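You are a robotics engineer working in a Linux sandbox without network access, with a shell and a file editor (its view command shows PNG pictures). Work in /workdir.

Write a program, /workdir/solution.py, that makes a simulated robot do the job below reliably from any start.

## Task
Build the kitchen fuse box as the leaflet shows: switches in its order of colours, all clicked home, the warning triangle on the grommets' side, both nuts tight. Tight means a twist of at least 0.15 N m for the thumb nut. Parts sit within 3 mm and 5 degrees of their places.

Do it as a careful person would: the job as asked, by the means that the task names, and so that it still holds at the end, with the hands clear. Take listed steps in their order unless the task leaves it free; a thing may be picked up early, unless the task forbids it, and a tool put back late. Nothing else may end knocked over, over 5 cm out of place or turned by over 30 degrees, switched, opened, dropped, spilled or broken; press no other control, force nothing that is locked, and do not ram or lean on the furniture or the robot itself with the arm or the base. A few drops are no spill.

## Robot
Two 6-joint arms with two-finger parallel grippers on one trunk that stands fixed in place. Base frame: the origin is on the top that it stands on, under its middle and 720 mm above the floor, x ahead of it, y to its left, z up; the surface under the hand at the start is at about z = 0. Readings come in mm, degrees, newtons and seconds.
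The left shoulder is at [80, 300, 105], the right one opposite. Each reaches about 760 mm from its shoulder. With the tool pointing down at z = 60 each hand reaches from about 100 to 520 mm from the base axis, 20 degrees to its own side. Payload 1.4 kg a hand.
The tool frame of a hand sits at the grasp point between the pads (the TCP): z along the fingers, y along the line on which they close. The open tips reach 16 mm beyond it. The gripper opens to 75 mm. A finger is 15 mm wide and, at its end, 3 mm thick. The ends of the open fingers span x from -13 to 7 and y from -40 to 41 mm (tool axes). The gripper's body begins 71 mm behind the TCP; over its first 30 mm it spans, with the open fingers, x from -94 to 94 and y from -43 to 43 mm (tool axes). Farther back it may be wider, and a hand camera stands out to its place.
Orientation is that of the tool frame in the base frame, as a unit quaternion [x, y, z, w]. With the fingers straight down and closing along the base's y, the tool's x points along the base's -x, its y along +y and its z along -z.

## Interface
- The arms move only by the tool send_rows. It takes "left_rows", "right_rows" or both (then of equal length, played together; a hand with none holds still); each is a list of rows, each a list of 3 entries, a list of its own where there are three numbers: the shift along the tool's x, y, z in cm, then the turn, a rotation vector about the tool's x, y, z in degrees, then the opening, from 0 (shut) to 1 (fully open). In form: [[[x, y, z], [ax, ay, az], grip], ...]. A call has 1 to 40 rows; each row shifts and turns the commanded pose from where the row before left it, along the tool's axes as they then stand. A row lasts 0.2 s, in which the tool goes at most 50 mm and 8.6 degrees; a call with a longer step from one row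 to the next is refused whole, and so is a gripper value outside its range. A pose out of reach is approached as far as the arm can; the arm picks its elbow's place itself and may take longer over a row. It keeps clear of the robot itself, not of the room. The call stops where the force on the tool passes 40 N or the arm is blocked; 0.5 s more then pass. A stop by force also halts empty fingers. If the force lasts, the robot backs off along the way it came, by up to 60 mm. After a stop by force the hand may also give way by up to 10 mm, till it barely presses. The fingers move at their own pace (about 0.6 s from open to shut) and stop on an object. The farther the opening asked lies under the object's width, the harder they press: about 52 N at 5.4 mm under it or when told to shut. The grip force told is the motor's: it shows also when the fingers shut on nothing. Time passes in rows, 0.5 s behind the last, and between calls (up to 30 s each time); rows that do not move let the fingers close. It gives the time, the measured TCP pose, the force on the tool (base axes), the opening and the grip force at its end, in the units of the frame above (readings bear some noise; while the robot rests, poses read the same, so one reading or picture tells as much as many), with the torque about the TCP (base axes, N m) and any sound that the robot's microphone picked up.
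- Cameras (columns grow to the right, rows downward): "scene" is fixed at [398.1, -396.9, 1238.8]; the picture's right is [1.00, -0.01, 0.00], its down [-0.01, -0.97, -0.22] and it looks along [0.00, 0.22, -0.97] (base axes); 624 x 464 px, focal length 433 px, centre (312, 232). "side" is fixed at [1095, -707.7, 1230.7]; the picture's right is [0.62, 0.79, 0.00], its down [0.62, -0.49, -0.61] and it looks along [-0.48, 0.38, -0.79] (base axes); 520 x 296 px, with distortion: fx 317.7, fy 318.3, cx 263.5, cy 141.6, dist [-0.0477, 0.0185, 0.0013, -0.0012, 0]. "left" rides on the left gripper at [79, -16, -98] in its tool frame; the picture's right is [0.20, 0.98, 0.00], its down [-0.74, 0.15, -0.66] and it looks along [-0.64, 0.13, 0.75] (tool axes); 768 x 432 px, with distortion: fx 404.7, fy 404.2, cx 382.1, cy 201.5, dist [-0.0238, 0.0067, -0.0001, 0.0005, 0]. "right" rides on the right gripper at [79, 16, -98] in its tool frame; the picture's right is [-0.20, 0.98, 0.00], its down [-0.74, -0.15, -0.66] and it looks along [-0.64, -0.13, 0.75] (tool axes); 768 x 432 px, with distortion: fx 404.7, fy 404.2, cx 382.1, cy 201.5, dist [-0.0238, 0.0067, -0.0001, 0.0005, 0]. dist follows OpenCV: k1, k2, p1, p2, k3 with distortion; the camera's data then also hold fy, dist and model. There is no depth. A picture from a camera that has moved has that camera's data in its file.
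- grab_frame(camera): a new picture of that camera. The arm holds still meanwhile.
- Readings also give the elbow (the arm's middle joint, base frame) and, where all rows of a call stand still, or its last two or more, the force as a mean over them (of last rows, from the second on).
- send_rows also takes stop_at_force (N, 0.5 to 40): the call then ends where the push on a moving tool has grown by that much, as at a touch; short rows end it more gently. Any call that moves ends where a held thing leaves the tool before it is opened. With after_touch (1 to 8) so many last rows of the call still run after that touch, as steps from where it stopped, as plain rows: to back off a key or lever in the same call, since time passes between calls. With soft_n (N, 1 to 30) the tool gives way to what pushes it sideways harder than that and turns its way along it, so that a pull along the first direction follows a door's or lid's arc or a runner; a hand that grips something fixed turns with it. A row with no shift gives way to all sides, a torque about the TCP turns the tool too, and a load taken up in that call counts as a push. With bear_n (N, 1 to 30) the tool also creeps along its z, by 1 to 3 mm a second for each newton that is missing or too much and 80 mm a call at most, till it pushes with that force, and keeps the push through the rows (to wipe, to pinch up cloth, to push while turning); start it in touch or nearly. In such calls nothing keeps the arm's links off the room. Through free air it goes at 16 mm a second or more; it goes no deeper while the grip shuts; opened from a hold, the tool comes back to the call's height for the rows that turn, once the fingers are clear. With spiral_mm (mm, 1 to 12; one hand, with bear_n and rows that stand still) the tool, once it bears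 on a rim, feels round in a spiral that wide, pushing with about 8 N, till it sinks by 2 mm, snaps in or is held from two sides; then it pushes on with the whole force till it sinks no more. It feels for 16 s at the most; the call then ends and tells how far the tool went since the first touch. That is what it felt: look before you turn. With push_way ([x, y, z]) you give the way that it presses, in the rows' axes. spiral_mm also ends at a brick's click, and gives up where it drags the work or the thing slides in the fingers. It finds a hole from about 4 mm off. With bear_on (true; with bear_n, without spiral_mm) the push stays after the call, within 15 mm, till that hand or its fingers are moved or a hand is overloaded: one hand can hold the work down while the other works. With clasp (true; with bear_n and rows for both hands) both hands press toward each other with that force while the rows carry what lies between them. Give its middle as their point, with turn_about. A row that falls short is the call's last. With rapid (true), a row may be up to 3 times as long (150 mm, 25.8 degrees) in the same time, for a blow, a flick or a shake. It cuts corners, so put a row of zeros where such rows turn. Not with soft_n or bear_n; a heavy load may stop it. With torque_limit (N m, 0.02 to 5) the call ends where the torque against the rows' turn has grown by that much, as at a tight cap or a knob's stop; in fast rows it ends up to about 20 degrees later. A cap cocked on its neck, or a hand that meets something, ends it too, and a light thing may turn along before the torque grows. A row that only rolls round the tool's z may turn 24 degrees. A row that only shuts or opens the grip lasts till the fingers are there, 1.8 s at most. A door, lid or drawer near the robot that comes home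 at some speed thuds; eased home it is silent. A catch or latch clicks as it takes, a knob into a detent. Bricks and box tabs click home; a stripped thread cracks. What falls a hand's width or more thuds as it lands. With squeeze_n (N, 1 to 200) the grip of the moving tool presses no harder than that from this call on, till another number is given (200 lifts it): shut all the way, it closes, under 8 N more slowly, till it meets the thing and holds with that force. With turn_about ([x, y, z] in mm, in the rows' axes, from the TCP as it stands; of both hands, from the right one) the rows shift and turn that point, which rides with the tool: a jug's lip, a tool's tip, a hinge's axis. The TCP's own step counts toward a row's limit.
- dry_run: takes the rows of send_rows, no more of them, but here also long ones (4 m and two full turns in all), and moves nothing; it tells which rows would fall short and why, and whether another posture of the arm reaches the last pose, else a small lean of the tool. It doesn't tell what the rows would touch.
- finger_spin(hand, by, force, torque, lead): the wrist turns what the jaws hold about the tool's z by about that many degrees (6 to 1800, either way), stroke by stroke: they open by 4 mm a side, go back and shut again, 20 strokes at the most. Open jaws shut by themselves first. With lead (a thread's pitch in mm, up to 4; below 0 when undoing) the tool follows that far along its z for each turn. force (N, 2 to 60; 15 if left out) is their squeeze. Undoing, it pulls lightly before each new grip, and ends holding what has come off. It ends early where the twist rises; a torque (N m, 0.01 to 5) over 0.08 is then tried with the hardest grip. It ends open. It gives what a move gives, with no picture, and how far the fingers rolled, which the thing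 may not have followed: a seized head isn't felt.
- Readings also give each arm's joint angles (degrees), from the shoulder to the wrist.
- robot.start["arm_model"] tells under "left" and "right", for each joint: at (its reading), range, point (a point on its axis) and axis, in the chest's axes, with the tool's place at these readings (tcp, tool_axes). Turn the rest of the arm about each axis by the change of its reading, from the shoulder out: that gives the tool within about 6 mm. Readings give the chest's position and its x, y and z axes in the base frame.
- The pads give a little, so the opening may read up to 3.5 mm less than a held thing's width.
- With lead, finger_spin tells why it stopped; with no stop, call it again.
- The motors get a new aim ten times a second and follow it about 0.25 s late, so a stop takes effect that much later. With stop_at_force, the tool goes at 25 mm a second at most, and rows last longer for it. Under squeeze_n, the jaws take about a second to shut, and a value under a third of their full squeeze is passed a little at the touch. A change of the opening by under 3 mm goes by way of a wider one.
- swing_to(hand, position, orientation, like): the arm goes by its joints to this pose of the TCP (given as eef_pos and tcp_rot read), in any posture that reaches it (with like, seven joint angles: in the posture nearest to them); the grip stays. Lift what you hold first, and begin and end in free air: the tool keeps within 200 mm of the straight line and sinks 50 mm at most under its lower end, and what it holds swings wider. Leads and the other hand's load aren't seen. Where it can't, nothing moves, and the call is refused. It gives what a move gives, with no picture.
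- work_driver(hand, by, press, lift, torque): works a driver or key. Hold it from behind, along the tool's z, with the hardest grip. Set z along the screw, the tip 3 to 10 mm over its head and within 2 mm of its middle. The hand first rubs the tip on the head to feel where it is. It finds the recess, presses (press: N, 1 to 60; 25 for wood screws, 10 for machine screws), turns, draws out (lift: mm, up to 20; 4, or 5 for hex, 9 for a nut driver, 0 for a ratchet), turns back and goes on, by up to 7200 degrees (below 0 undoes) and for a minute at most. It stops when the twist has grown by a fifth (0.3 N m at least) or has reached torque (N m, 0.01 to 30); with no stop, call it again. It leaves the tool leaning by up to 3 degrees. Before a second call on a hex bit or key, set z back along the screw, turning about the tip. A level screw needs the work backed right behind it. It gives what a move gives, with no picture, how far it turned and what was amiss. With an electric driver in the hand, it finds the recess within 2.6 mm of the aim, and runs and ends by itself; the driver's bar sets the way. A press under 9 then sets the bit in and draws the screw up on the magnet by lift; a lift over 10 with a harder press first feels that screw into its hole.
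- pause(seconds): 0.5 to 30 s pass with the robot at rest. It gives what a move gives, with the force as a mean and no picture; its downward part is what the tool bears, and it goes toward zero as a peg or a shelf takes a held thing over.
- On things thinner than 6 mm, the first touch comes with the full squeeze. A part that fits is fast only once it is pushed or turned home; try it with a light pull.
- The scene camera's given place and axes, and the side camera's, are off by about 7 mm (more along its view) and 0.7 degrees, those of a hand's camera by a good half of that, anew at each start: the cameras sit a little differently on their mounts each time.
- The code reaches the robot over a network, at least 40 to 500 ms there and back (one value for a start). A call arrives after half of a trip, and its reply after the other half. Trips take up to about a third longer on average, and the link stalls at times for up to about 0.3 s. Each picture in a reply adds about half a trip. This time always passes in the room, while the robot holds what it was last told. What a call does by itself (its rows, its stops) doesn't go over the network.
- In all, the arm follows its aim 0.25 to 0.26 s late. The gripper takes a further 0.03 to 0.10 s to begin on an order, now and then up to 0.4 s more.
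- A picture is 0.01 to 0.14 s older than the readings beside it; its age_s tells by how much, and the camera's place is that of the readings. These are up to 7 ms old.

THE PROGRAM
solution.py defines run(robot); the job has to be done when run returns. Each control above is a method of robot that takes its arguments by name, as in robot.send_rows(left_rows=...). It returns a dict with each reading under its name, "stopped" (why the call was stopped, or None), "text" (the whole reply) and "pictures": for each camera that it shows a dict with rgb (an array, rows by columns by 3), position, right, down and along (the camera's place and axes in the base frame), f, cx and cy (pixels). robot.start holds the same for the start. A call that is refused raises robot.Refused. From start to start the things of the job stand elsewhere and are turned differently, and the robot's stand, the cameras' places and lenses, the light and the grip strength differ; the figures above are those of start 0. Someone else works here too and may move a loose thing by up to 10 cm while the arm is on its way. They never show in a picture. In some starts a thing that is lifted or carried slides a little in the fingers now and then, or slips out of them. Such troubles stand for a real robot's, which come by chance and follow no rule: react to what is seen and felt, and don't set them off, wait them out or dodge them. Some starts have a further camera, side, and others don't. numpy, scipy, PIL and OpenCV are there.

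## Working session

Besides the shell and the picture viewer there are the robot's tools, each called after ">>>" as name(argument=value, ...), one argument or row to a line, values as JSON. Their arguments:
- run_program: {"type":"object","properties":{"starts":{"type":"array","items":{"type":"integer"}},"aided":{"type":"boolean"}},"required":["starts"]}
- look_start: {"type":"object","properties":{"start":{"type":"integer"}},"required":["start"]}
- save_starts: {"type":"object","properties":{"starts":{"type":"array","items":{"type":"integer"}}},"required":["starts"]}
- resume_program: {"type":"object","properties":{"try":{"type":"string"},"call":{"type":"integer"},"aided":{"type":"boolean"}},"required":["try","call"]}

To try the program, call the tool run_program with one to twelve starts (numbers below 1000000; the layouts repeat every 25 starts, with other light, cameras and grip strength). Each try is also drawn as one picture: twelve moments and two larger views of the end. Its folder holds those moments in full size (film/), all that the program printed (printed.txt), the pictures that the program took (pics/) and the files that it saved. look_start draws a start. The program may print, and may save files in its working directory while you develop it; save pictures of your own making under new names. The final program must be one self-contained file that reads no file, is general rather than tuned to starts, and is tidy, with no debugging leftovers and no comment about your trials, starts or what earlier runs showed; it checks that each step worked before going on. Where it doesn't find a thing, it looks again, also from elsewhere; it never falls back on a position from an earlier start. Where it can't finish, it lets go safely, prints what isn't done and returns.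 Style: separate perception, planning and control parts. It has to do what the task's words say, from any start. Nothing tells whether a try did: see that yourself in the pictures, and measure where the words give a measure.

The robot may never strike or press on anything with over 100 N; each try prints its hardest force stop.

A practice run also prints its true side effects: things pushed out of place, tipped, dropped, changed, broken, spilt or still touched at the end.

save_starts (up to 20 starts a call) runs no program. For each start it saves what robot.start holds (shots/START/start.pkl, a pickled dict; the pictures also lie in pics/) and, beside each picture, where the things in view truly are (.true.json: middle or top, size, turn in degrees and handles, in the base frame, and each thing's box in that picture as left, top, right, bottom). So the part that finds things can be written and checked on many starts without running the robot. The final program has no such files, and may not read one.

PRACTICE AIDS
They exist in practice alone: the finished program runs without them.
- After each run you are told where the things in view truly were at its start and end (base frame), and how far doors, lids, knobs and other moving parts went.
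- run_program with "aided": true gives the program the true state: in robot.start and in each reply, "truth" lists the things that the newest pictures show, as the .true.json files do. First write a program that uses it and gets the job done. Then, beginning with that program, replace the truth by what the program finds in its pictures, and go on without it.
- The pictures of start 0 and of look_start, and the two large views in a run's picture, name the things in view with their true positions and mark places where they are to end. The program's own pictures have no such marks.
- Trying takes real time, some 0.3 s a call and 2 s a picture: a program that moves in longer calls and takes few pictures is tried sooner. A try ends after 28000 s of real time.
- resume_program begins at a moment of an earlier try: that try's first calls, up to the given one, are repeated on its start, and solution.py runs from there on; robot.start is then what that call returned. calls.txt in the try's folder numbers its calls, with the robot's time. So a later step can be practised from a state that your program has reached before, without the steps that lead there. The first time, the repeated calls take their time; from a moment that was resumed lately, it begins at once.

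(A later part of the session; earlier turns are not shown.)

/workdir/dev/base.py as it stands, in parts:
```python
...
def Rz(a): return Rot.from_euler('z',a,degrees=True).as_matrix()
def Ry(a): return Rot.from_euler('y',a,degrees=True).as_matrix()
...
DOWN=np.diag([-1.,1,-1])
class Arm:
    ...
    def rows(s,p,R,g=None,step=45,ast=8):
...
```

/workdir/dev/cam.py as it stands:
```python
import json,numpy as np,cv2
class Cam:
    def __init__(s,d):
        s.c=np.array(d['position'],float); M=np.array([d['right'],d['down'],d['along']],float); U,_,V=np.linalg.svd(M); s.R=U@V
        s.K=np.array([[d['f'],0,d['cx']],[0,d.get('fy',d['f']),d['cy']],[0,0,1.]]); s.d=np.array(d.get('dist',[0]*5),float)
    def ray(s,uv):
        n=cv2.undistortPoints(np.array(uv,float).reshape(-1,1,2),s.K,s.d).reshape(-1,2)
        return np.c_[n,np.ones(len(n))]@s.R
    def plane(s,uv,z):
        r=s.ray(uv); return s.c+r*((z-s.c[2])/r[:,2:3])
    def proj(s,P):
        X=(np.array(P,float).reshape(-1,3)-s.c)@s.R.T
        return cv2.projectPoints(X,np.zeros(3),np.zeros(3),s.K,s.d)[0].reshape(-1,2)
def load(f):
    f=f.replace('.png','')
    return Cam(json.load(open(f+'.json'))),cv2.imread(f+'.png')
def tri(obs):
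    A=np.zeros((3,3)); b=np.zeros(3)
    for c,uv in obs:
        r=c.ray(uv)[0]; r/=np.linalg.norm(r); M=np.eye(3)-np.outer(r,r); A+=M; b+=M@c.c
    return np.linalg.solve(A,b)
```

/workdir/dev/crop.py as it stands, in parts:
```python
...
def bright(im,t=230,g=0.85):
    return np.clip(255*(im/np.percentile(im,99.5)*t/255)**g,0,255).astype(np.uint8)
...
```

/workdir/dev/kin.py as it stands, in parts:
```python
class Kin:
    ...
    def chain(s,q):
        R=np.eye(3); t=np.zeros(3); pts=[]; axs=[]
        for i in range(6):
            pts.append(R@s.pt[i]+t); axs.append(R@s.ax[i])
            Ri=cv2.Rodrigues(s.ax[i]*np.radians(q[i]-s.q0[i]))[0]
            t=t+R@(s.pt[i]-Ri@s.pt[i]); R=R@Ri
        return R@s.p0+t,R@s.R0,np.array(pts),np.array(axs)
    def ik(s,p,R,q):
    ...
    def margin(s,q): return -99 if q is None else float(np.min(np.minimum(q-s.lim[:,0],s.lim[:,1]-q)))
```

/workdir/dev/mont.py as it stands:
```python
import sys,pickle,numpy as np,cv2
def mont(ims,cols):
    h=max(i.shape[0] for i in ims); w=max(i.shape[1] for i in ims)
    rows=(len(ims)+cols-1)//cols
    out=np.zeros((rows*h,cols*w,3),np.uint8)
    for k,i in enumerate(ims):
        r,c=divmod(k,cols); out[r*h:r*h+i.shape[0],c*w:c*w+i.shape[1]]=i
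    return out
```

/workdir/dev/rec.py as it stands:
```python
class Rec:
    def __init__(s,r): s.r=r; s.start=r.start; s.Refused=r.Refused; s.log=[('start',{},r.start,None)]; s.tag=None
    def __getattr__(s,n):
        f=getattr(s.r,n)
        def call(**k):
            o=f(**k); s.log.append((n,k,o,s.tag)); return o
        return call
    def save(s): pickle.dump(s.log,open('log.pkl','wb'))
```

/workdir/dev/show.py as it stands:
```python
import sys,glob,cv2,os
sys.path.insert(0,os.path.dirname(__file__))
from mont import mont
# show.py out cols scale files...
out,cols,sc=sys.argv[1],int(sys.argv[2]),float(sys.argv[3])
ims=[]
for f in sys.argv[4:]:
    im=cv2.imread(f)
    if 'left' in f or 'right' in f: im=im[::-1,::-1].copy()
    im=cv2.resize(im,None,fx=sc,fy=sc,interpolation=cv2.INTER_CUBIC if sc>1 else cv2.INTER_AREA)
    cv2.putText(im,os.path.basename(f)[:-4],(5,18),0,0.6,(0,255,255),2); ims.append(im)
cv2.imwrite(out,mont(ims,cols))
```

View /workdir/view/a.png

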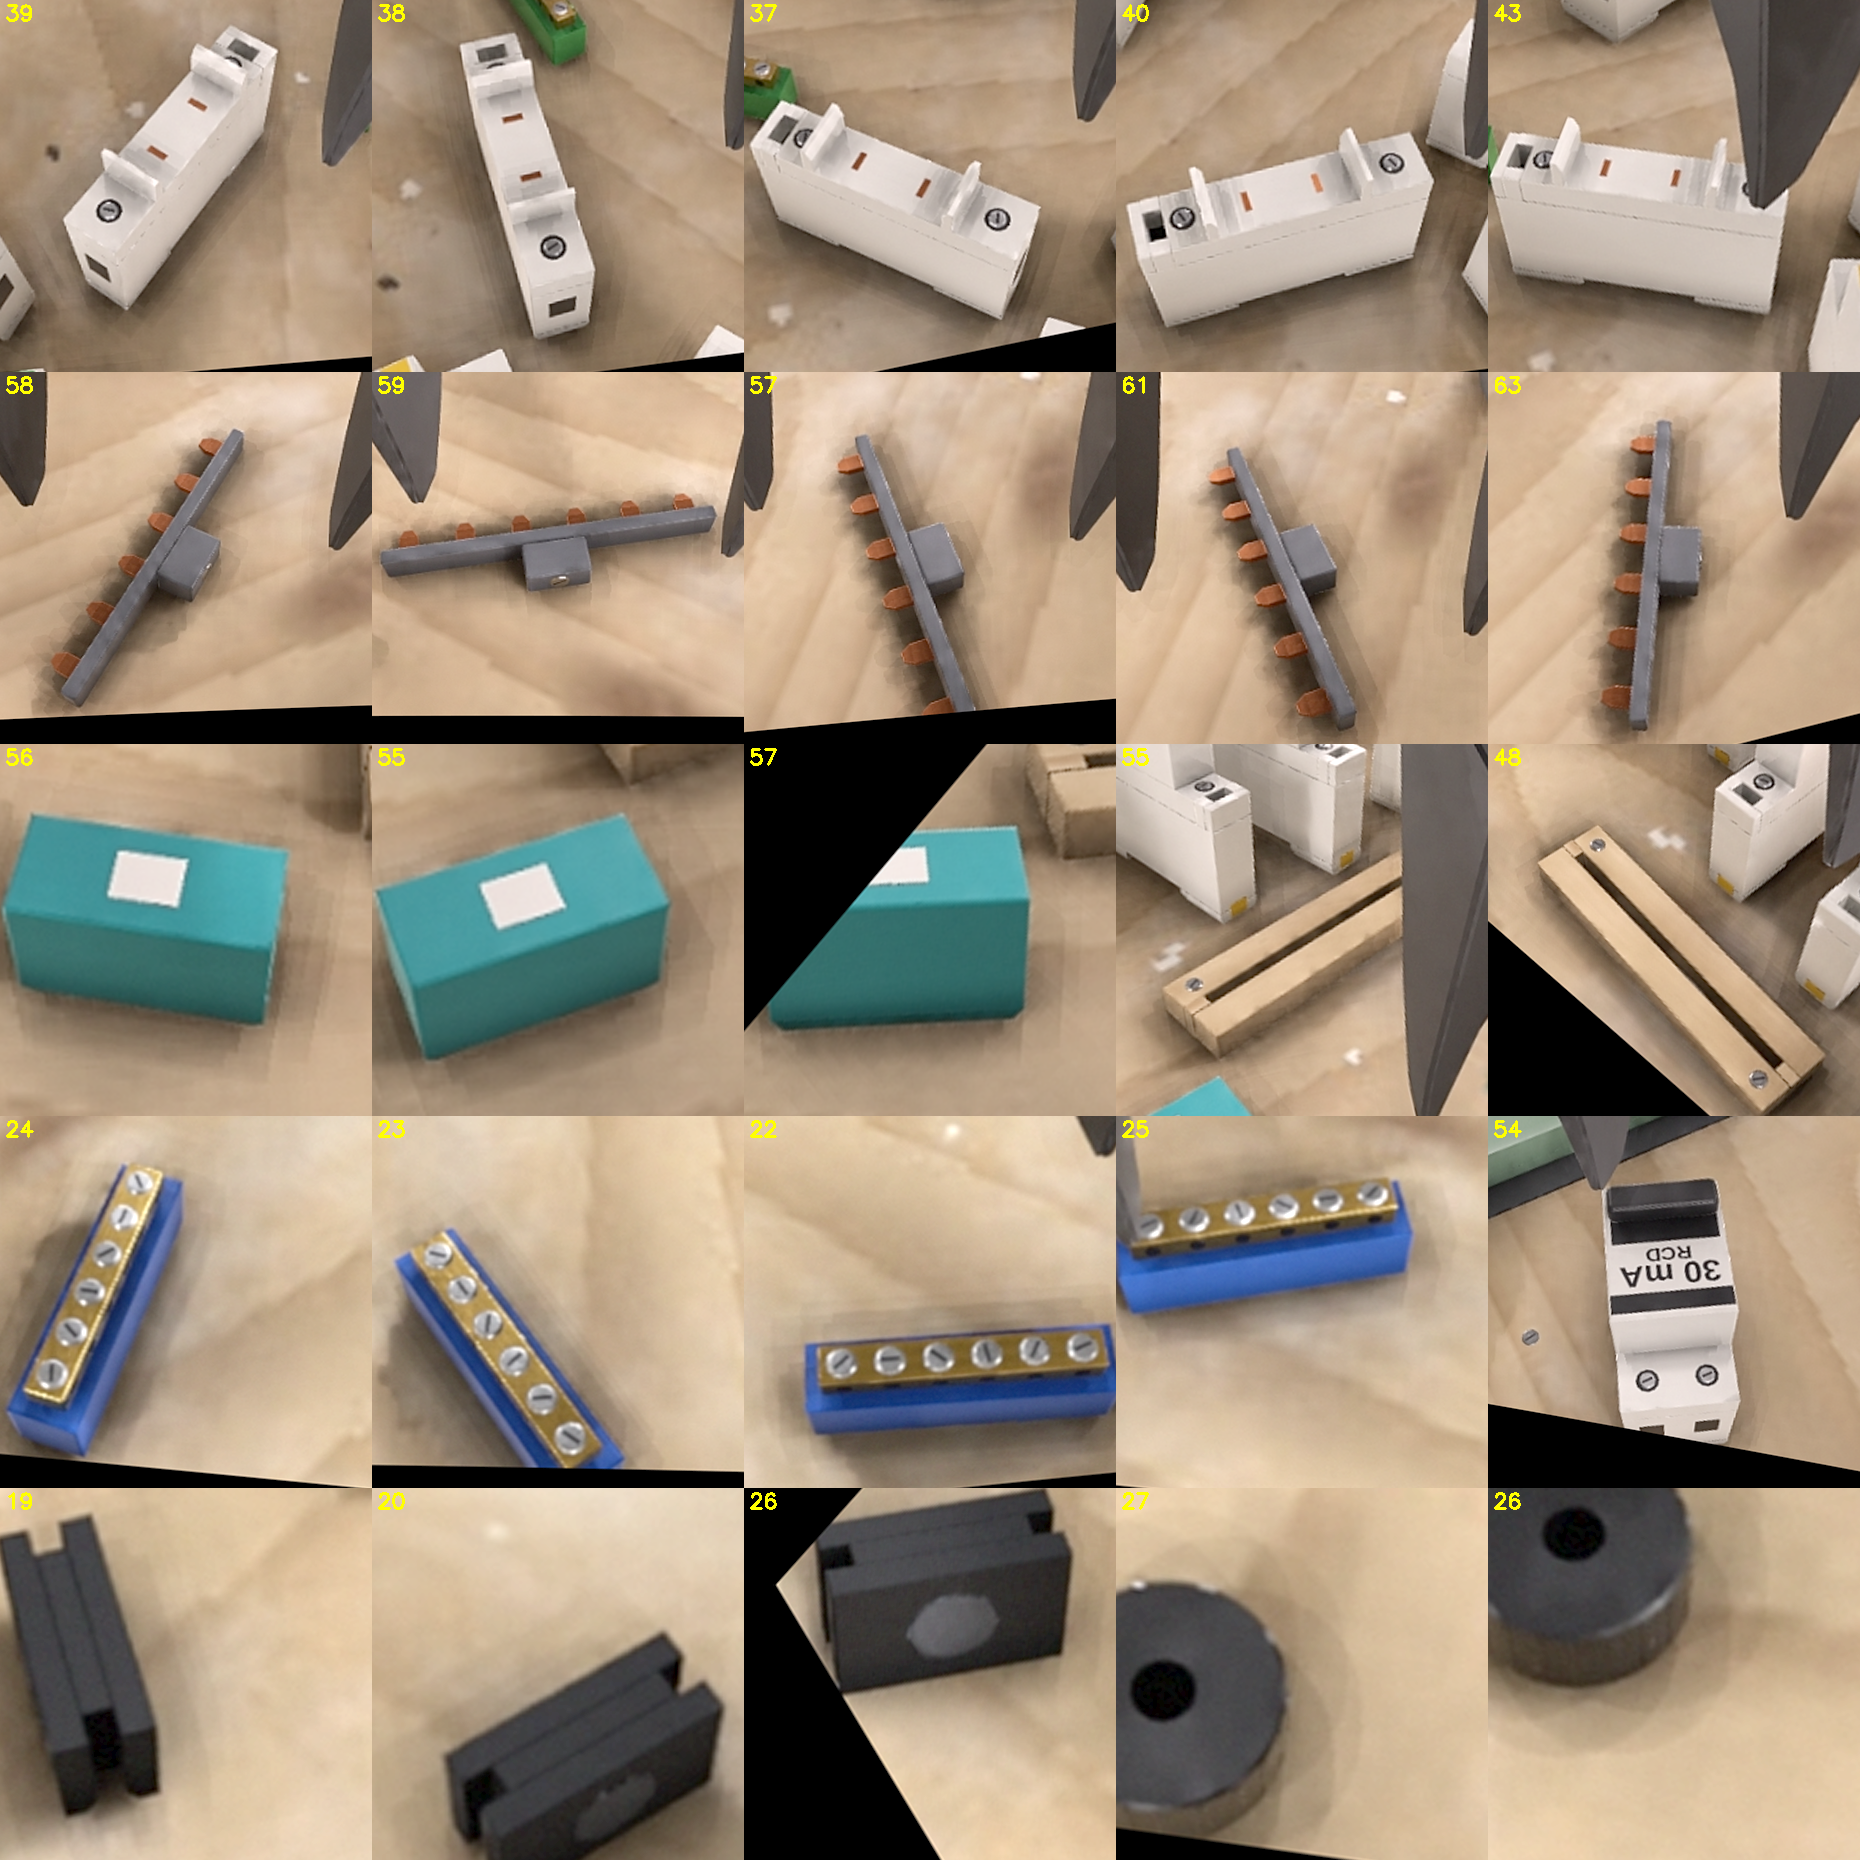

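```bash
cd /workdir
python3 - <<'E'
import json
for s in range(25):
    for t in json.load(open(f'/workdir/shots/{s}/pics/000_scene.true.json'))['things']:
        if (t['name']=='busbar comb' and t['tilt']!=90) or (t['name']!='busbar comb' and t['tilt']!=0) or t['foot_top_z'][0]!=0: print(s,t)
E
cat dev/base.py dev/kin.py dev/rec.py > solution.py; cat >> solution.py <<'E'
def pose(h,x,y,tilt,roll=0):
    a=np.degrees(np.arctan2(y-(300 if h=='left' else -300),x-60))
    return Rz(a)@Ry(-tilt)@DOWN@Rz(roll)
def run(robot):
    robot=Rec(robot)
    A={h:Arm(robot,h) for h in ('left','right')}; K={h:Kin(robot.start,h) for h in A}
    def send(h,rows,**kw):
        a=A[h]; robot.tag=(h,a.p.copy(),a.R.copy())
        for i in range(0,len(rows),40):
            a.last=robot.send_rows(**{h+'_rows':rows[i:i+40]},**kw)
            if a.last['stopped'] or 'out of reach' in a.last['text']: print('!!',a.p,a.last['stopped'],[v for k,v in a.last.items() if 'reach' in k])
    def go(h,p,t,roll=0,g=None,pic=True,Rm=None):
        a=A[h]; k=K[h]; p=np.array(p,float)
        if Rm is None:
            for tt in range(t,t+45,3):
                Rm=pose(h,p[0],p[1],tt,roll)
                if k.margin(k.ik(p,Rm,k.q0))>2: break
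            else: print('skip',p); return
        q0=k.ik(a.p,a.R,k.q0); q1=k.ik(p,Rm,k.q0)
        n=int(np.abs(q1-q0).max()/6)+1; rows=[]
        for i in range(1,n+1):
            pp,RR,_,_=k.chain(q0+(q1-q0)*i/n) if i<n else (p,Rm,0,0)
            pp=pp.copy(); pp[2]=max(pp[2],min(p[2],a.p[2]))
            rows+=a.rows(pp,RR,g)
        rows+=[[[0,0,0],[0,0,0],a.g]]*3
        send(h,rows)
        if pic: robot.grab_frame(camera=h)
    h='right'; a=A[h]; k=K[h]
    go(h,[330,-250,140],0,pic=False)
    go(h,[290,-200,130],0,65)
    # joint-wise lag test
    q=k.ik(a.p,a.R,k.q0)
    for j in range(6):
        for d in [0.5,1,1.5,2,2.5,3,2.5,2,1.5,1,0.5,0,-0.5,-1,-2,-3,-2,-1,0]:
            qq=q.copy(); qq[j]+=d; p,R,_,_=k.chain(qq)
            send(h,a.rows(p,R)+[[[0,0,0],[0,0,0],1]]*2)
    p0=a.p.copy()
    for d in [(20,0,0),(0,0,0),(0,20,0),(0,0,0),(0,0,20),(0,0,0)]:
        send(h,a.rows(p0+d,a.R))
        for i in range(3): robot.pause(seconds=0.5)
        robot.pause(seconds=3)
    # leaflet close-ups and fingers
    go(h,[400,-200,140],5,0,pic=False)
    go(h,[470,-240,105],5,0)
    for g in (0.7,0.4,0.2,0): go(h,[470,-240,105],5,0,g)
    go(h,[460,-130,105],5,0,0); go(h,[440,-20,115],5,-20,0)
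    go(h,[500,-60,160],15,-10,0); go(h,[520,-150,160],15,-10,0); go(h,[520,-250,160],15,0,0)
    go(h,[480,-350,160],15,0,1,False)
    go(h,[500,-420,125],15,0,1); go(h,[560,-470,120],25,0);go(h,[550,-520,110],20,-50); go(h,[560,-450,110],22,50); go(h,[560,-470,105],25,-95)
    go(h,[460,-520,100],0,0)
    go(h,[400,-545,60],0,0);go(h,[400,-570,55],0,60);go(h,[370,-580,55],0,-50); go(h,[330,-560,55],0,-10)
    # gripper body from the fixed cameras
    go(h,[400,-400,150],10,0,pic=False)
    for r in (0,90):
        go(h,[400,-400,330],70,r,pic=False); robot.grab_frame(camera='scene'); robot.grab_frame(camera='side')
    go(h,[400,-400,200],20,0,pic=False)
    go(h,[330,-400,140],0,0,pic=False)
    # self-collision probes
    def dry(p,R):
        rv=Rot.from_matrix(a.R.T@R).as_rotvec(degrees=True)
        return [list(map(float,a.R.T@(np.array(p)-a.p)/10)),list(map(float,rv)),1]
    import copy
    for az in (0,60,-60):
      for z in (10,60,130):
        for roll in (0,45,90):
            b=copy.copy(a); rows=[]
            for r in [260]+list(range(220,40,-6)):
                p=np.array([60+r*np.cos(np.radians(az)),-300+r*np.sin(np.radians(az)),z]); R=pose(h,p[0],p[1],0,roll)
                rv=Rot.from_matrix(b.R.T@R).as_rotvec(degrees=True)
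                rows.append([list(map(float,b.R.T@(p-b.p)/10)),list(map(float,rv)),1]); b.p=p; b.R=R
            print(az,z,roll,robot.dry_run(right_rows=rows)['text'][:260])
    h='left'
    go(h,[400,220,150],10,0,pic=False)
    go(h,[540,180,125],22,0); go(h,[560,150,125],25,60); go(h,[560,190,125],25,-60)
    go(h,[400,220,150],10,0,pic=False)
    go(h,[300,220,140],0,0,pic=False)
    go(h,[270,120,125],0,0); go(h,[270,100,125],0,60); go(h,[260,120,125],0,-60)
    for g in (0.7,0.4,0.2,0): go(h,[260,120,125],0,-60,g)
    robot.save()
E
```

```text
5 {'name': 'busbar comb', 'centre': [136.0, -70.0, 15.0], 'size': [106.0, 10.0, 26.0], 'yaw': -2.0, 'tilt': 2, 'foot_top_z': [0.0, 29.0], 'box': [240, 227, 278, 242]}
20 {'name': 'surge protector base', 'centre': [15.0, 462.0, 9.0], 'size': [18.0, 82.0, 58.0], 'yaw': -81.0, 'tilt': 90, 'foot_top_z': [0.0, 18.0], 'box': [283, 370, 316, 409]}
```

>>> run_program(
  starts=[0],
  aided=true,
)

```text
start 0: the program ran to its end; ended at 321 s after 248 calls; force stops 0; side effects: none; picture: runs/006_start0/film.png
truly, at the start (base frame, mm): busbar comb middle [97.0, 127.0, 5.0], turned -54.0 degrees; cable grommet middle [178.0, -248.0, 10.0], turned 167.0 degrees; cable grommet middle [187.0, -358.0, 10.0], turned -32.0 degrees; fuse box cover middle [623.0, -469.0, 34.0], turned -174.0 degrees; red main switch middle [589.0, 159.0, 41.0], turned 19.0 degrees; surge protector base middle [449.0, 232.0, 29.0], turned 143.0 degrees; black leakage switch middle [173.0, 314.0, 41.0], turned 157.0 degrees; purple hob breaker middle [355.0, 99.0, 41.0], turned -87.0 degrees; blue oven breaker middle [298.0, -12.0, 41.0], turned -87.0 degrees; yellow socket breaker middle [361.0, 213.0, 41.0], turned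 -119.0 degrees; orange fridge breaker middle [349.0, 48.0, 41.0], turned -86.0 degrees; green light breaker middle [397.0, 149.0, 41.0], turned -86.0 degrees; surge cartridge middle [237.0, 179.0, 12.0], turned 174.0 degrees; blue neutral bar middle [305.0, -387.0, 12.0], turned -61.0 degrees; green earth bar middle [526.0, 287.0, 12.0], turned -115.0 degrees; clear window middle [388.0, -568.0, 9.0], turned -18.0 degrees
truly, at the end (base frame, mm): busbar comb middle [97.0, 127.0, 5.0], turned -54.0 degrees; cable grommet middle [178.0, -248.0, 10.0], turned 167.0 degrees; cable grommet middle [187.0, -358.0, 10.0], turned -32.0 degrees; fuse box cover middle [625.0, -470.0, 34.0], turned -174.0 degrees; red main switch middle [589.0, 159.0, 41.0], turned 19.0 degrees; surge protector base middle [449.0, 232.0, 29.0], turned 143.0 degrees; black leakage switch middle [173.0, 314.0, 41.0], turned 157.0 degrees; purple hob breaker middle [355.0, 99.0, 41.0], turned -87.0 degrees; blue oven breaker middle [298.0, -12.0, 41.0], turned -87.0 degrees; yellow socket breaker middle [361.0, 213.0, 41.0], turned -119.0 degrees; orange fridge breaker middle [349.0, 48.0, 41.0], turned -86.0 degrees; green light breaker middle [397.0, 149.0, 41.0], turned -86.0 degrees; surge cartridge middle [237.0, 179.0, 12.0], turned 174.0 degrees; blue neutral bar middle [305.0, -387.0, 12.0], turned -61.0 degrees; green earth bar middle [526.0, 287.0, 12.0], turned -115.0 degrees; clear window middle [388.0, -568.0, 9.0], turned -18.0 degrees
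e reaches the last pose from here)
60 130 45 right hand would fall short: row 24, 25, 26, 27, 28, 29, 30, 31 (row 24: the arm would meet the robot's body; short by 6.0 mm and 0.0 degrees; no clear posture reaches the last pose from here)
60 130 90 right hand would fall short: row 22, 23, 24, 25, 26, 27, 28, 29, 30, 31 (row 22: the arm would meet the robot's body; short by 7.0 mm and 0.0 degrees; no clear posture reaches the last pose from here)
-60 10 0 right hand would fall short: row 12, 13, 14, 15, 16, 17, 18, 19, 20, 21, 22, 23, 24, 25, 26, 27, 28, 29, 30, 31 (row 12: the arm would meet the robot's body; short by 6.0 mm and 0.0 degrees; no clear posture reaches the last pose from here)
-60 10 45 right hand would fall short: row 15, 16, 17, 18, 19, 20, 21, 22, 23, 24, 25, 26, 27, 28, 29, 30, 31 (row 15: the arm would meet the robot's body; short by 6.0 mm and 0.0 degrees; no clear posture reaches the last pose from here)
-60 10 90 right hand would fall short: row 14, 15, 16, 17, 18, 19, 20, 21, 22, 23, 24, 25, 26, 27, 28, 29, 30, 31 (row 14: the arm would meet the robot's body; short by 8.0 mm and 0.0 degrees; no clear posture reaches the last pose from here)
-60 60 0 right hand would fall short: row 15, 16, 17, 18, 19, 20, 21, 22, 23, 24, 25, 26, 27, 28, 29, 30, 31 (row 15: the arm would meet the robot's body; short by 4.0 mm and 0.0 degrees; no clear posture reaches the last pose from here)
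-60 60 45 right hand would fall short: row 17, 18, 19, 20, 21, 22, 23, 24, 25, 26, 27, 28, 29, 30, 31 (row 17: the arm would meet the robot's body; short by 5.0 mm and 0.0 degrees; no clear posture reaches the last pose from here)
-60 60 90 right hand would fall short: row 16, 17, 18, 19, 20, 21, 22, 23, 24, 25, 26, 27, 28, 29, 30, 31 (row 16: the arm would meet the robot's body; short by 5.0 mm and 0.0 degrees; no clear posture reaches the last pose from here)
-60 130 0 right hand would fall short: row 28, 29, 30, 31 (row 28: joint 4 at its end (1 is at the shoulder); short by 5.0 mm and 0.0 degrees; no clear posture reaches the last pose from here)
-60 130 45 right hand would fall short: row 24, 25, 26, 27, 28, 29, 30, 31 (row 24: the arm would meet the robot's body; short by 7.0 mm and 0.0 degrees; no clear posture reaches the last pose from here)
-60 130 90 right hand would fall short: row 22, 23, 24, 25, 26, 27, 28, 29, 30, 31 (row 22: joint 4 at its end (1 is at the shoulder); short by 7.0 mm and 0.0 degrees; no clear posture reaches the last pose from here)
```

```bash
cd /workdir/dev; grep -a '!!' ../runs/006_start0/printed.txt; grep -a 'would fall' ../runs/006_start0/printed.txt | sed -E 's/right hand would fall short: row ([0-9]+)[^(]*\(row [0-9]+: ([^;]*);.*/\1 \2/' | awk '{printf "%s z%s roll%s r=%d %s | ", $1,$2,$3,220-6*($4-2),$5}'; echo; python3 - <<'E'
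from lib import *
np.set_printoptions(precision=2,suppress=True,linewidth=220)
L=pickle.load(open('../runs/006_start0/log.pkl','rb')); st=L[0][2]; K=Kin(st,'right'); h='right'
def qs(l):
    o=l[2]; q=K.ik(np.array(o[h+'_eef_pos']),Rot.from_quat(o[h+'_tcp_rot']).as_matrix(),np.delete(o[h+'_joint angles'],2))
    return K.ik(l[3][1],l[3][2],q),np.delete(o[h+'_joint angles'],2),q
i0=[i for i,l in enumerate(L) if l[0]=='grab_frame'][0]+1
qc0=qs(L[i0-2])[0]; print(qc0, qs(L[i0-2])[2]-qc0)
for j in range(6):
    a=np.array([qs(L[i0+19*j+k]) for k in range(19)])
    print('cmd',a[:,0,j]-qc0[j]); print('mea',a[:,1,j]-qc0[j]); print('  others',(a[0,1]-qc0),(a[-1,1]-qc0))
for l in L[i0+114:i0+144]:
    print(l[0],l[2]['t'],np.array(l[2]['right_eef_pos'])-l[3][1],qs(l)[1]-qs(l)[0],l[2]['right_contact_force'])
E
```

```text
0 z10 roll0 r=160 the | 0 z10 roll45 r=88 the | 0 z10 roll90 r=118 the | 0 z60 roll0 r=142 the | 0 z60 roll45 r=94 the | 0 z60 roll90 r=124 the | 0 z130 roll0 r=64 joint | 0 z130 roll45 r=88 the | 0 z130 roll90 r=100 joint | 60 z10 roll0 r=160 the | 60 z10 roll45 r=88 the | 60 z10 roll90 r=148 the | 60 z60 roll0 r=142 the | 60 z60 roll45 r=94 the | 60 z60 roll90 r=130 the | 60 z130 roll0 r=64 joint | 60 z130 roll45 r=88 the | 60 z130 roll90 r=100 the | -60 z10 roll0 r=160 the | -60 z10 roll45 r=142 the | -60 z10 roll90 r=148 the | -60 z60 roll0 r=142 the | -60 z60 roll45 r=130 the | -60 z60 roll90 r=136 the | -60 z130 roll0 r=64 joint | -60 z130 roll45 r=88 the | -60 z130 roll90 r=100 joint | 
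[ 15.1    0.   103.45  76.53  90.    56.6 ] [-0.62  1.4  -0.97  1.39 -1.   -1.03]
cmd [ 0.5  1.   1.5  2.   2.5  3.   2.5  2.   1.5  1.   0.5  0.  -0.5 -1.  -2.  -3.  -2.  -1.   0. ]
mea [-0.1  0.5  1.   1.6  2.1  2.6  2.5  2.3  2.1  1.6  1.2  0.6  0.1 -0.4 -1.6 -2.5 -2.2 -1.5 -0.5]
  others [-0.1   1.3  -0.85  1.27 -0.9  -0.7 ] [-0.5   1.   -0.55  1.07 -0.7  -0.4 ]
cmd [ 0.5  1.   1.5  2.   2.5  3.   2.5  2.   1.5  1.   0.5 -0.  -0.5 -1.  -2.  -3.  -2.  -1.  -0. ]
mea [ 1.1  1.1  1.1  1.4  1.4  1.9  1.9  1.8  1.8  1.8  1.7  1.6  0.8  0.3 -0.9 -1.7 -1.7 -1.6 -0.7]
  others [-0.5   1.1  -0.55  1.07 -0.7  -0.4 ] [-0.3  -0.7  -0.35  0.87 -0.6  -0.4 ]
cmd [ 0.5  1.   1.5  2.   2.5  3.   2.5  2.   1.5  1.   0.5  0.  -0.5 -1.  -2.  -3.  -2.  -1.   0. ]
mea [-0.25 -0.15  0.65  0.65  1.25  2.15  2.15  2.15  2.15  2.05  1.95  1.45  0.65  0.45 -0.75 -1.75 -1.75 -1.65 -0.75]
  others [-0.2  -0.7  -0.25  0.87 -0.6  -0.4 ] [-0.1  -0.5  -0.75  0.77 -0.6  -0.4 ]
cmd [ 0.5  1.   1.5  2.   2.5  3.   2.5  2.   1.5  1.   0.5 -0.  -0.5 -1.  -2.  -3.  -2.  -1.  -0. ]
mea [ 0.77  0.77  0.87  0.87  1.37  1.77  1.67  1.67  1.67  1.57  1.57  1.47  1.07  0.57 -0.53 -1.73 -1.63 -1.63 -1.53]
  others [-0.1  -0.5  -0.75  0.77 -0.6  -0.4 ] [-0.   -0.4  -0.45 -1.53 -0.6  -0.3 ]
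cmd [ 0.5  1.   1.5  2.   2.5  3.   2.5  2.   1.5  1.   0.5 -0.  -0.5 -1.  -2.  -3.  -2.  -1.  -0. ]
mea [-0.5 -0.1  0.4  0.9  1.4  1.9  1.9  1.8  1.7  1.7  1.6  1.2  0.7  0.  -0.9 -1.9 -1.8 -1.7 -1.1]
  others [-0.   -0.4  -0.45 -1.43 -0.5  -0.3 ] [ 0.1  -0.3  -0.25 -0.93 -1.1  -0.2 ]
cmd [ 0.5  1.   1.5  2.   2.5  3.   2.5  2.   1.5  1.   0.5  0.  -0.5 -1.  -2.  -3.  -2.  -1.   0. ]
mea [-0.1  0.2  0.7  1.   1.8  2.1  2.1  2.   2.   1.7  1.5  0.7  0.4 -0.4 -1.2 -2.3 -2.3 -1.6 -0.8]
  others [ 0.1  -0.3  -0.25 -0.93 -0.9  -0.1 ] [ 0.1  -0.3  -0.15 -0.83 -0.7  -0.8 ]
send_rows 151.4 [-5.1  4.1 -2.5] [ 0.62 -0.71  1.51 -0.7  -0.7   0.22] [-4.5, -0.7, -1.8]
pause 152.5 [-4.9  4.1 -2.4] [ 0.62 -0.71  1.41 -0.7  -0.7   0.22] [-5.3, -0.3, -2.6]
pause 153.7 [-4.7  4.  -2.3] [ 0.62 -0.71  1.41 -0.7  -0.7   0.22] [-4.4, -0.2, -2.8]
pause 154.9 [-4.6  4.  -2.2] [ 0.52 -0.71  1.41 -0.7  -0.7   0.22] [-3.8, 0.0, -2.8]
pause 158.5 [-4.   3.8 -1.9] [ 0.52 -0.71  1.31 -0.7  -0.7   0.22] [-3.6, -0.6, -2.2]
send_rows 159.4 [ 7.4  2.5 -1.2] [-0.2   1.4  -1.05 -0.73 -0.7  -0.8 ] [3.9, 0.5, 1.9]
pause 160.5 [ 7.2  2.5 -0.9] [-0.2   1.3  -1.05 -0.73 -0.7  -0.8 ] [3.2, 1.4, 1.3]
pause 161.7 [ 7.1  2.5 -0.9] [-0.2   1.3  -1.05 -0.73 -0.7  -0.8 ] [3.1, 1.5, 2.7]
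pause 162.9 [ 7.   2.5 -1. ] [-0.2   1.3  -0.95 -0.73 -0.7  -0.8 ] [3.6, 0.6, 1.8]
pause 166.5 [ 6.3  2.6 -1.1] [-0.2   1.2  -0.95 -0.73 -0.7  -0.8 ] [4.2, 0.9, 1.3]
send_rows 167.4 [ 0.4  0.6 -0.9] [-0.28  0.02  0.34 -0.65 -0.7  -1.48] [0.7, -0.9, -0.7]
pause 168.6 [ 0.7  1.  -0.9] [-0.28  0.02  0.34 -0.65 -0.7  -0.88] [0.2, -2.0, -0.6]
pause 169.8 [ 0.7  1.  -0.9] [-0.28  0.02  0.34 -0.65 -0.7  -0.88] [-0.2, -2.0, -0.2]
pause 171.0 [ 0.7  1.1 -0.8] [-0.28  0.02  0.34 -0.65 -0.7  -0.88] [0.0, -1.3, -0.3]
pause 174.7 [ 0.9  1.2 -0.6] [-0.28  0.02  0.24 -0.65 -0.7  -0.88] [0.0, -1.5, -0.9]
send_rows 175.5 [ 6.2  7.2 -0.7] [ 0.6   1.2  -0.95 -0.73 -0.7   1.2 ] [3.4, 1.0, 2.0]
pause 176.7 [ 5.8  6.7 -0.7] [ 0.6   1.2  -0.95 -0.63 -0.7   0.8 ] [3.4, 2.3, 1.9]
pause 177.9 [ 5.8  6.7 -0.7] [ 0.6   1.2  -0.95 -0.63 -0.7   0.8 ] [3.3, 2.4, 0.4]
pause 179.0 [ 5.5  6.6 -1.1] [ 0.6   1.2  -0.85 -0.63 -0.7   0.7 ] [3.2, 1.9, 0.6]
pause 182.7 [ 5.2  6.3 -1.2] [ 0.5   1.2  -0.85 -0.63 -0.7   0.7 ] [4.1, 1.7, 1.3]
send_rows 183.6 [ 3.3  5.6 -8.7] [ 0.5   0.9   1.09 -1.98 -0.7   0.7 ] [0.0, 0.5, -2.8]
pause 184.7 [ 0.7  4.7 -8.3] [ 0.5   0.9   1.09 -1.28 -0.7   0.7 ] [-1.4, 0.1, -3.5]
pause 185.9 [ 0.8  4.7 -8.1] [ 0.5   0.9   1.09 -1.28 -0.7   0.7 ] [-0.5, 0.7, -2.9]
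pause 187.0 [ 0.9  4.7 -8. ] [ 0.5   0.9   1.09 -1.28 -0.6   0.7 ] [0.0, 1.0, -1.5]
pause 190.7 [ 1.3  4.7 -7.4] [ 0.5   0.9   0.99 -1.28 -0.6   0.7 ] [0.5, 0.2, -2.0]
send_rows 191.6 [-3.5  3.5  1. ] [ 0.5   1.1  -1.05  1.87 -0.6   0.7 ] [2.8, 1.5, 2.2]
pause 192.8 [-1.2  4.   0.5] [ 0.4   1.1  -1.05  1.17 -0.6   0.7 ] [3.1, 1.7, 1.8]
pause 194.0 [-1.2  3.9  0.4] [ 0.4   1.1  -1.05  1.17 -0.6   0.7 ] [3.1, 2.0, 2.5]
pause 195.2 [-1.3  3.8  0.4] [ 0.4   1.1  -0.95  1.17 -0.6   0.7 ] [2.5, 1.1, 1.6]
pause 198.8 [-1.5  3.6  0.2] [ 0.4   1.1  -0.95  1.17 -0.6   0.6 ] [2.7, 2.1, 2.1]
```

```bash
cd /workdir/dev; python3 - <<'E'
from lib import *
np.set_printoptions(precision=3,suppress=True,linewidth=220)
L=pickle.load(open('../runs/006_start0/log.pkl','rb')); st=L[0][2]
for h in ('right','left'):
  K=Kin(st,h); E=[];T=[];Q=[]
  for i,l in enumerate(L):
    o=l[2]
    if l[0] not in('send_rows','pause') or l[3][0]!=h or (i+1<len(L) and L[i+1][0]=='send_rows' and len(l[1].get(h+'_rows',[]))==40): continue
    q=K.ik(np.array(o[h+'_eef_pos']),Rot.from_quat(o[h+'_tcp_rot']).as_matrix(),np.delete(o[h+'_joint angles'],2))
    qc=K.ik(l[3][1],l[3][2],q); p,R,pts,axs=K.chain(q)
    J=np.vstack([np.cross(axs,p-pts).T/1000,axs.T]); tau=J.T@np.r_[o[h+'_contact_force'],o[h+'_moment']]
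    E.append(qc-q);T.append(tau);Q.append(q)
  E=np.array(E);T=np.array(T)
  for j in range(6):
    A=np.c_[E[:,j],np.ones(len(E))]; c=np.linalg.lstsq(A,T[:,j],rcond=None)[0]
    print(h,j,'Nm/deg,off',c,'Nm/rad',c[0]*57.3,'res',np.std(T[:,j]-A@c),'lag pct',np.percentile(E[:,j],[3,15,85,97]))
E
cd ..; F=($(ls runs/006_start0/pics/*right.png)); python3 dev/show.py view/a.png 3 0.8 ${F[@]:2:10}  ${F[@]:13:5}; ls runs/006_start0/pics/*s[ci]*png
```

```text
right 0 Nm/deg,off [-0.405 -0.055] Nm/rad -23.21106661553783 res 0.19351799801685826 lag pct [-0.67  -0.512  0.29   0.447]
right 1 Nm/deg,off [ 0.159 -0.067] Nm/rad 9.095533155691413 res 0.40159492843784106 lag pct [-1.637 -1.155  0.672  1.171]
right 2 Nm/deg,off [-1.075  0.065] Nm/rad -61.58865014871664 res 0.5384882972530883 lag pct [-1.384 -0.423  0.824  1.087]
right 3 Nm/deg,off [ 0.123 -0.063] Nm/rad 7.061038282412929 res 0.7013455895245865 lag pct [-1.538 -1.115  0.975  1.391]
right 4 Nm/deg,off [-0.047 -0.   ] Nm/rad -2.6886675161533047 res 0.13551086156114503 lag pct [-1.088  0.489  0.796  1.013]
right 5 Nm/deg,off [-0.055  0.013] Nm/rad -3.13162038229257 res 0.08951163826079983 lag pct [-0.915 -0.648  0.62   0.9  ]
left 0 Nm/deg,off [-0.357 -0.02 ] Nm/rad -20.462073616840854 res 0.13729052564955968 lag pct [-0.442 -0.241  0.544  0.746]
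left 1 Nm/deg,off [0.395 0.177] Nm/rad 22.609617850967037 res 0.415298533487206 lag pct [-2.129 -1.656  0.13   1.338]
left 2 Nm/deg,off [-1.607 -0.09 ] Nm/rad -92.10424620809448 res 0.31421723412412167 lag pct [-1.256  0.168  0.97   1.124]
left 3 Nm/deg,off [-0.4   -0.933] Nm/rad -22.910772478170987 res 0.9672127795292705 lag pct [-1.214 -0.984 -0.413  0.836]
left 4 Nm/deg,off [ 0.035 -0.079] Nm/rad 2.0193432640922584 res 0.13074836010955315 lag pct [-0.4    0.667  0.906  0.945]
left 5 Nm/deg,off [0.082 0.061] Nm/rad 4.693312942438856 res 0.06658646351692603 lag pct [-1.044 -1.021  0.903  1.044]
runs/006_start0/pics/000_scene.png
runs/006_start0/pics/000_side.png
runs/006_start0/pics/227_scene.png
runs/006_start0/pics/228_side.png
runs/006_start0/pics/230_scene.png
runs/006_start0/pics/231_side.png
```

View /workdir/view/a.png

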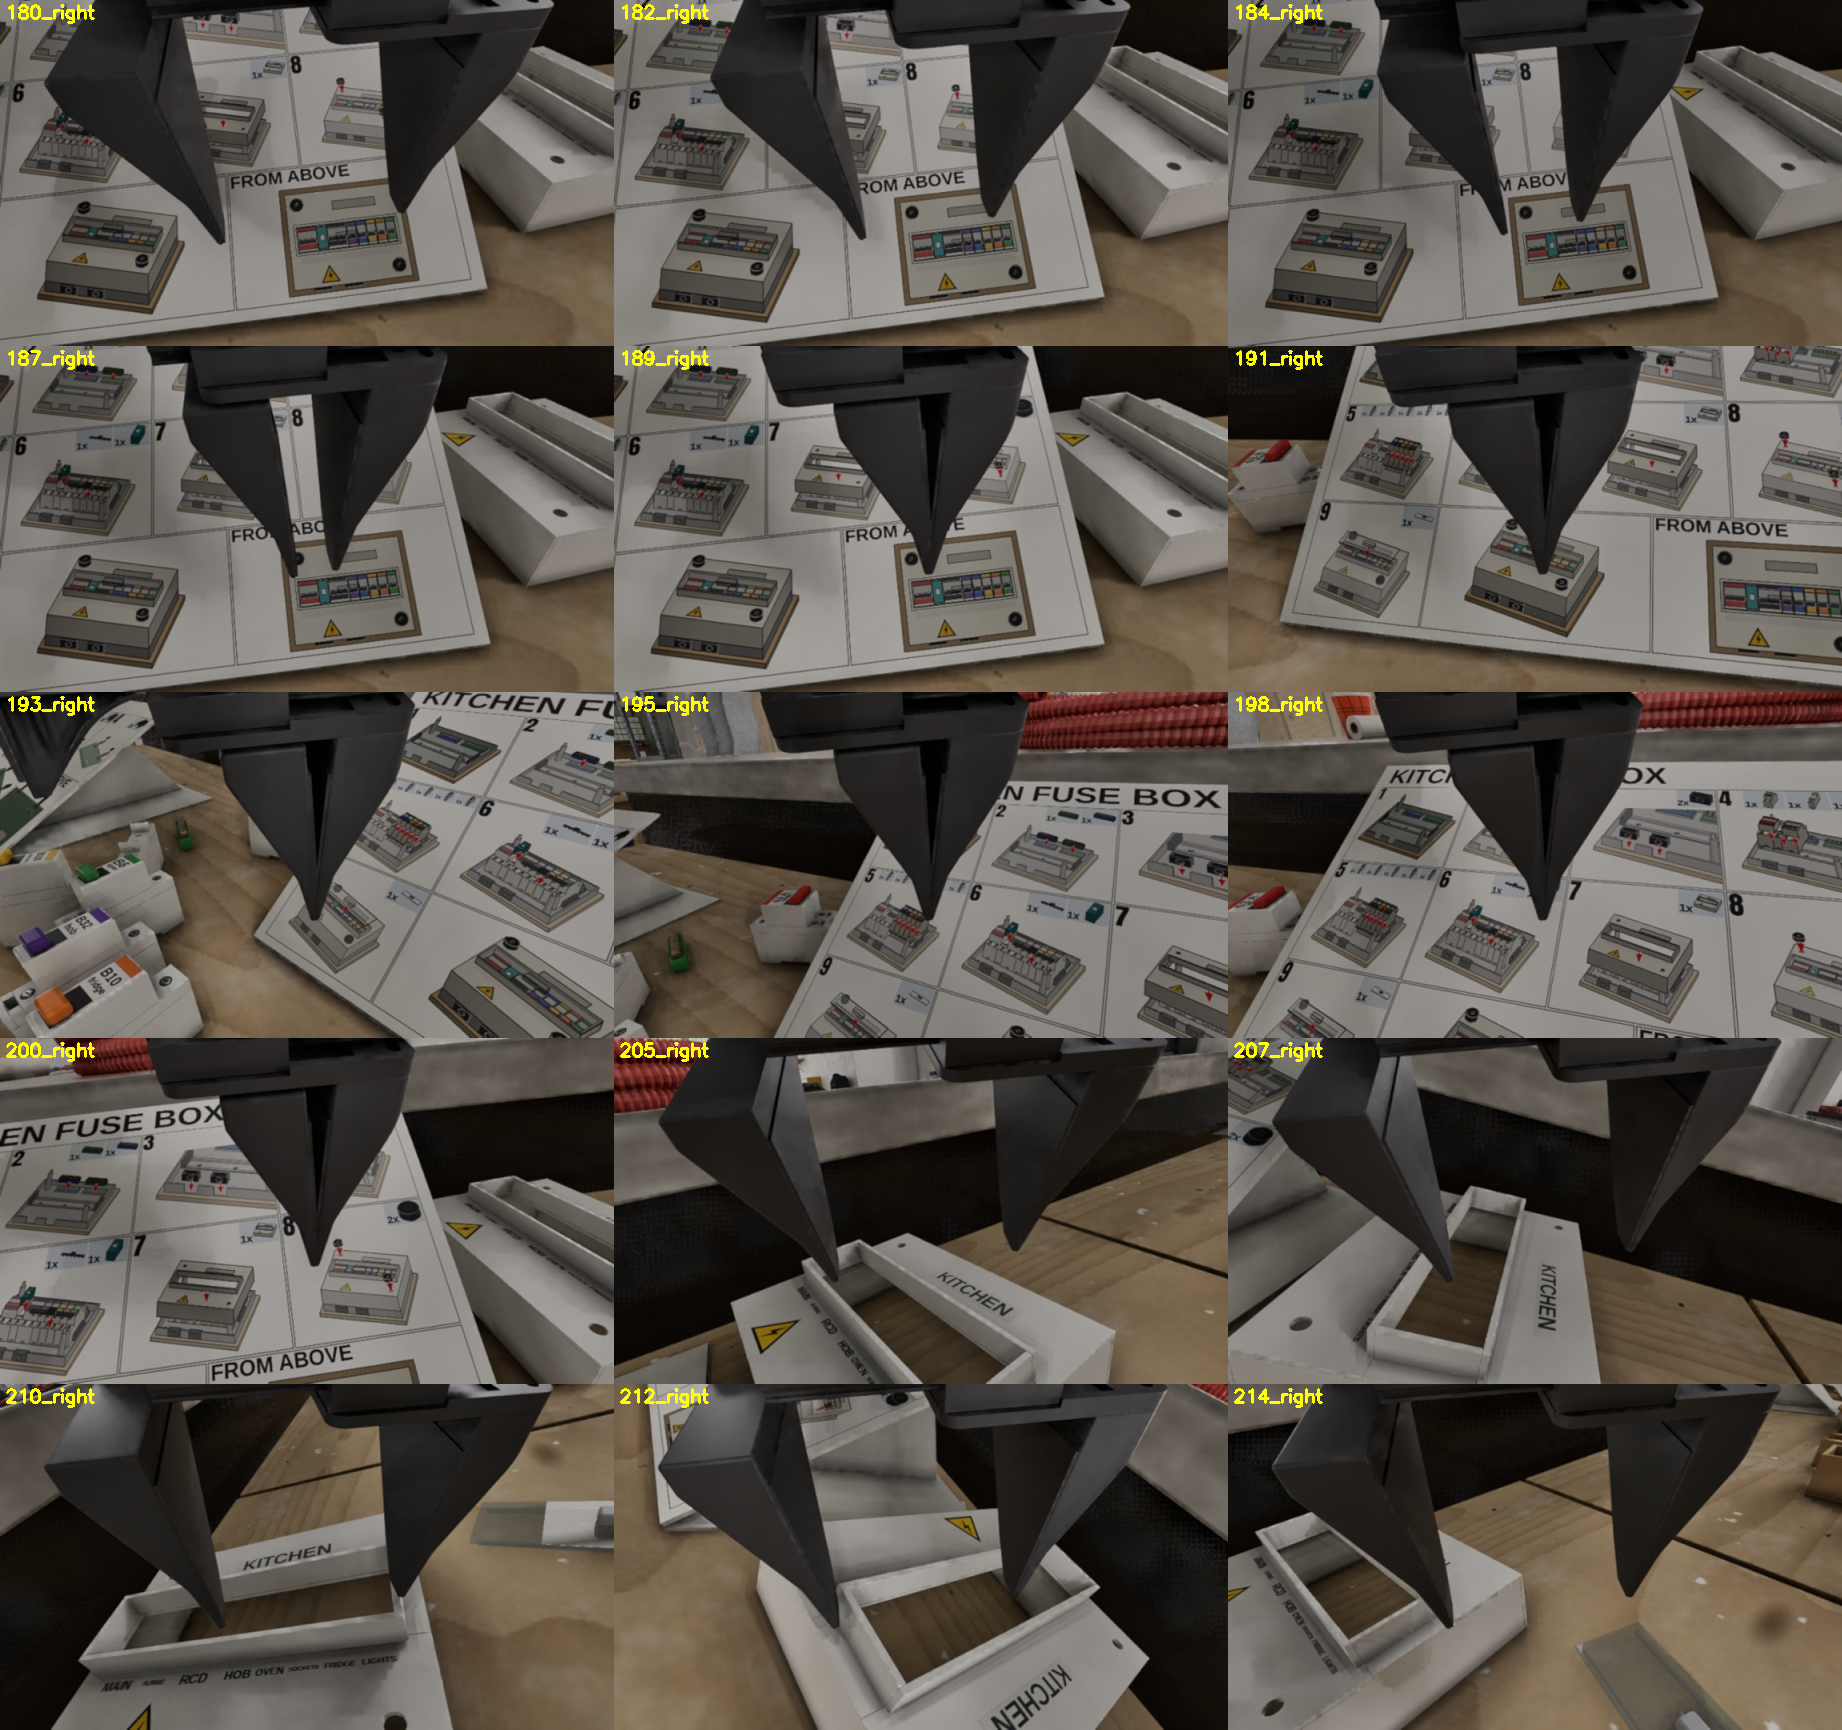

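```bash
cd /workdir/dev; python3 - <<'E'
from crop import *
P='../runs/006_start0/pics/'
def c(n,x,y,w,h,s,rot=True):
    im=cv2.imread(P+n+'.png'); im=im[::-1,::-1] if rot else im
    return bright(cv2.resize(im[y:y+h,x:x+w],None,fx=s,fy=s,interpolation=cv2.INTER_CUBIC))
a=[c('193_right',585,140,183,150,3.3),c('189_right',355,225,183,150,3.3),c('198_right',610,35,158,150,3.3)]
b=[c('227_scene',170,200,280,230,2.15,False),c('230_scene',170,200,280,230,2.15,False),c('228_side',150,80,190,160,3.1,False)]
cv2.imwrite('../view/a.png',mont(a+b,3))
E
```

```text
(no output)
```

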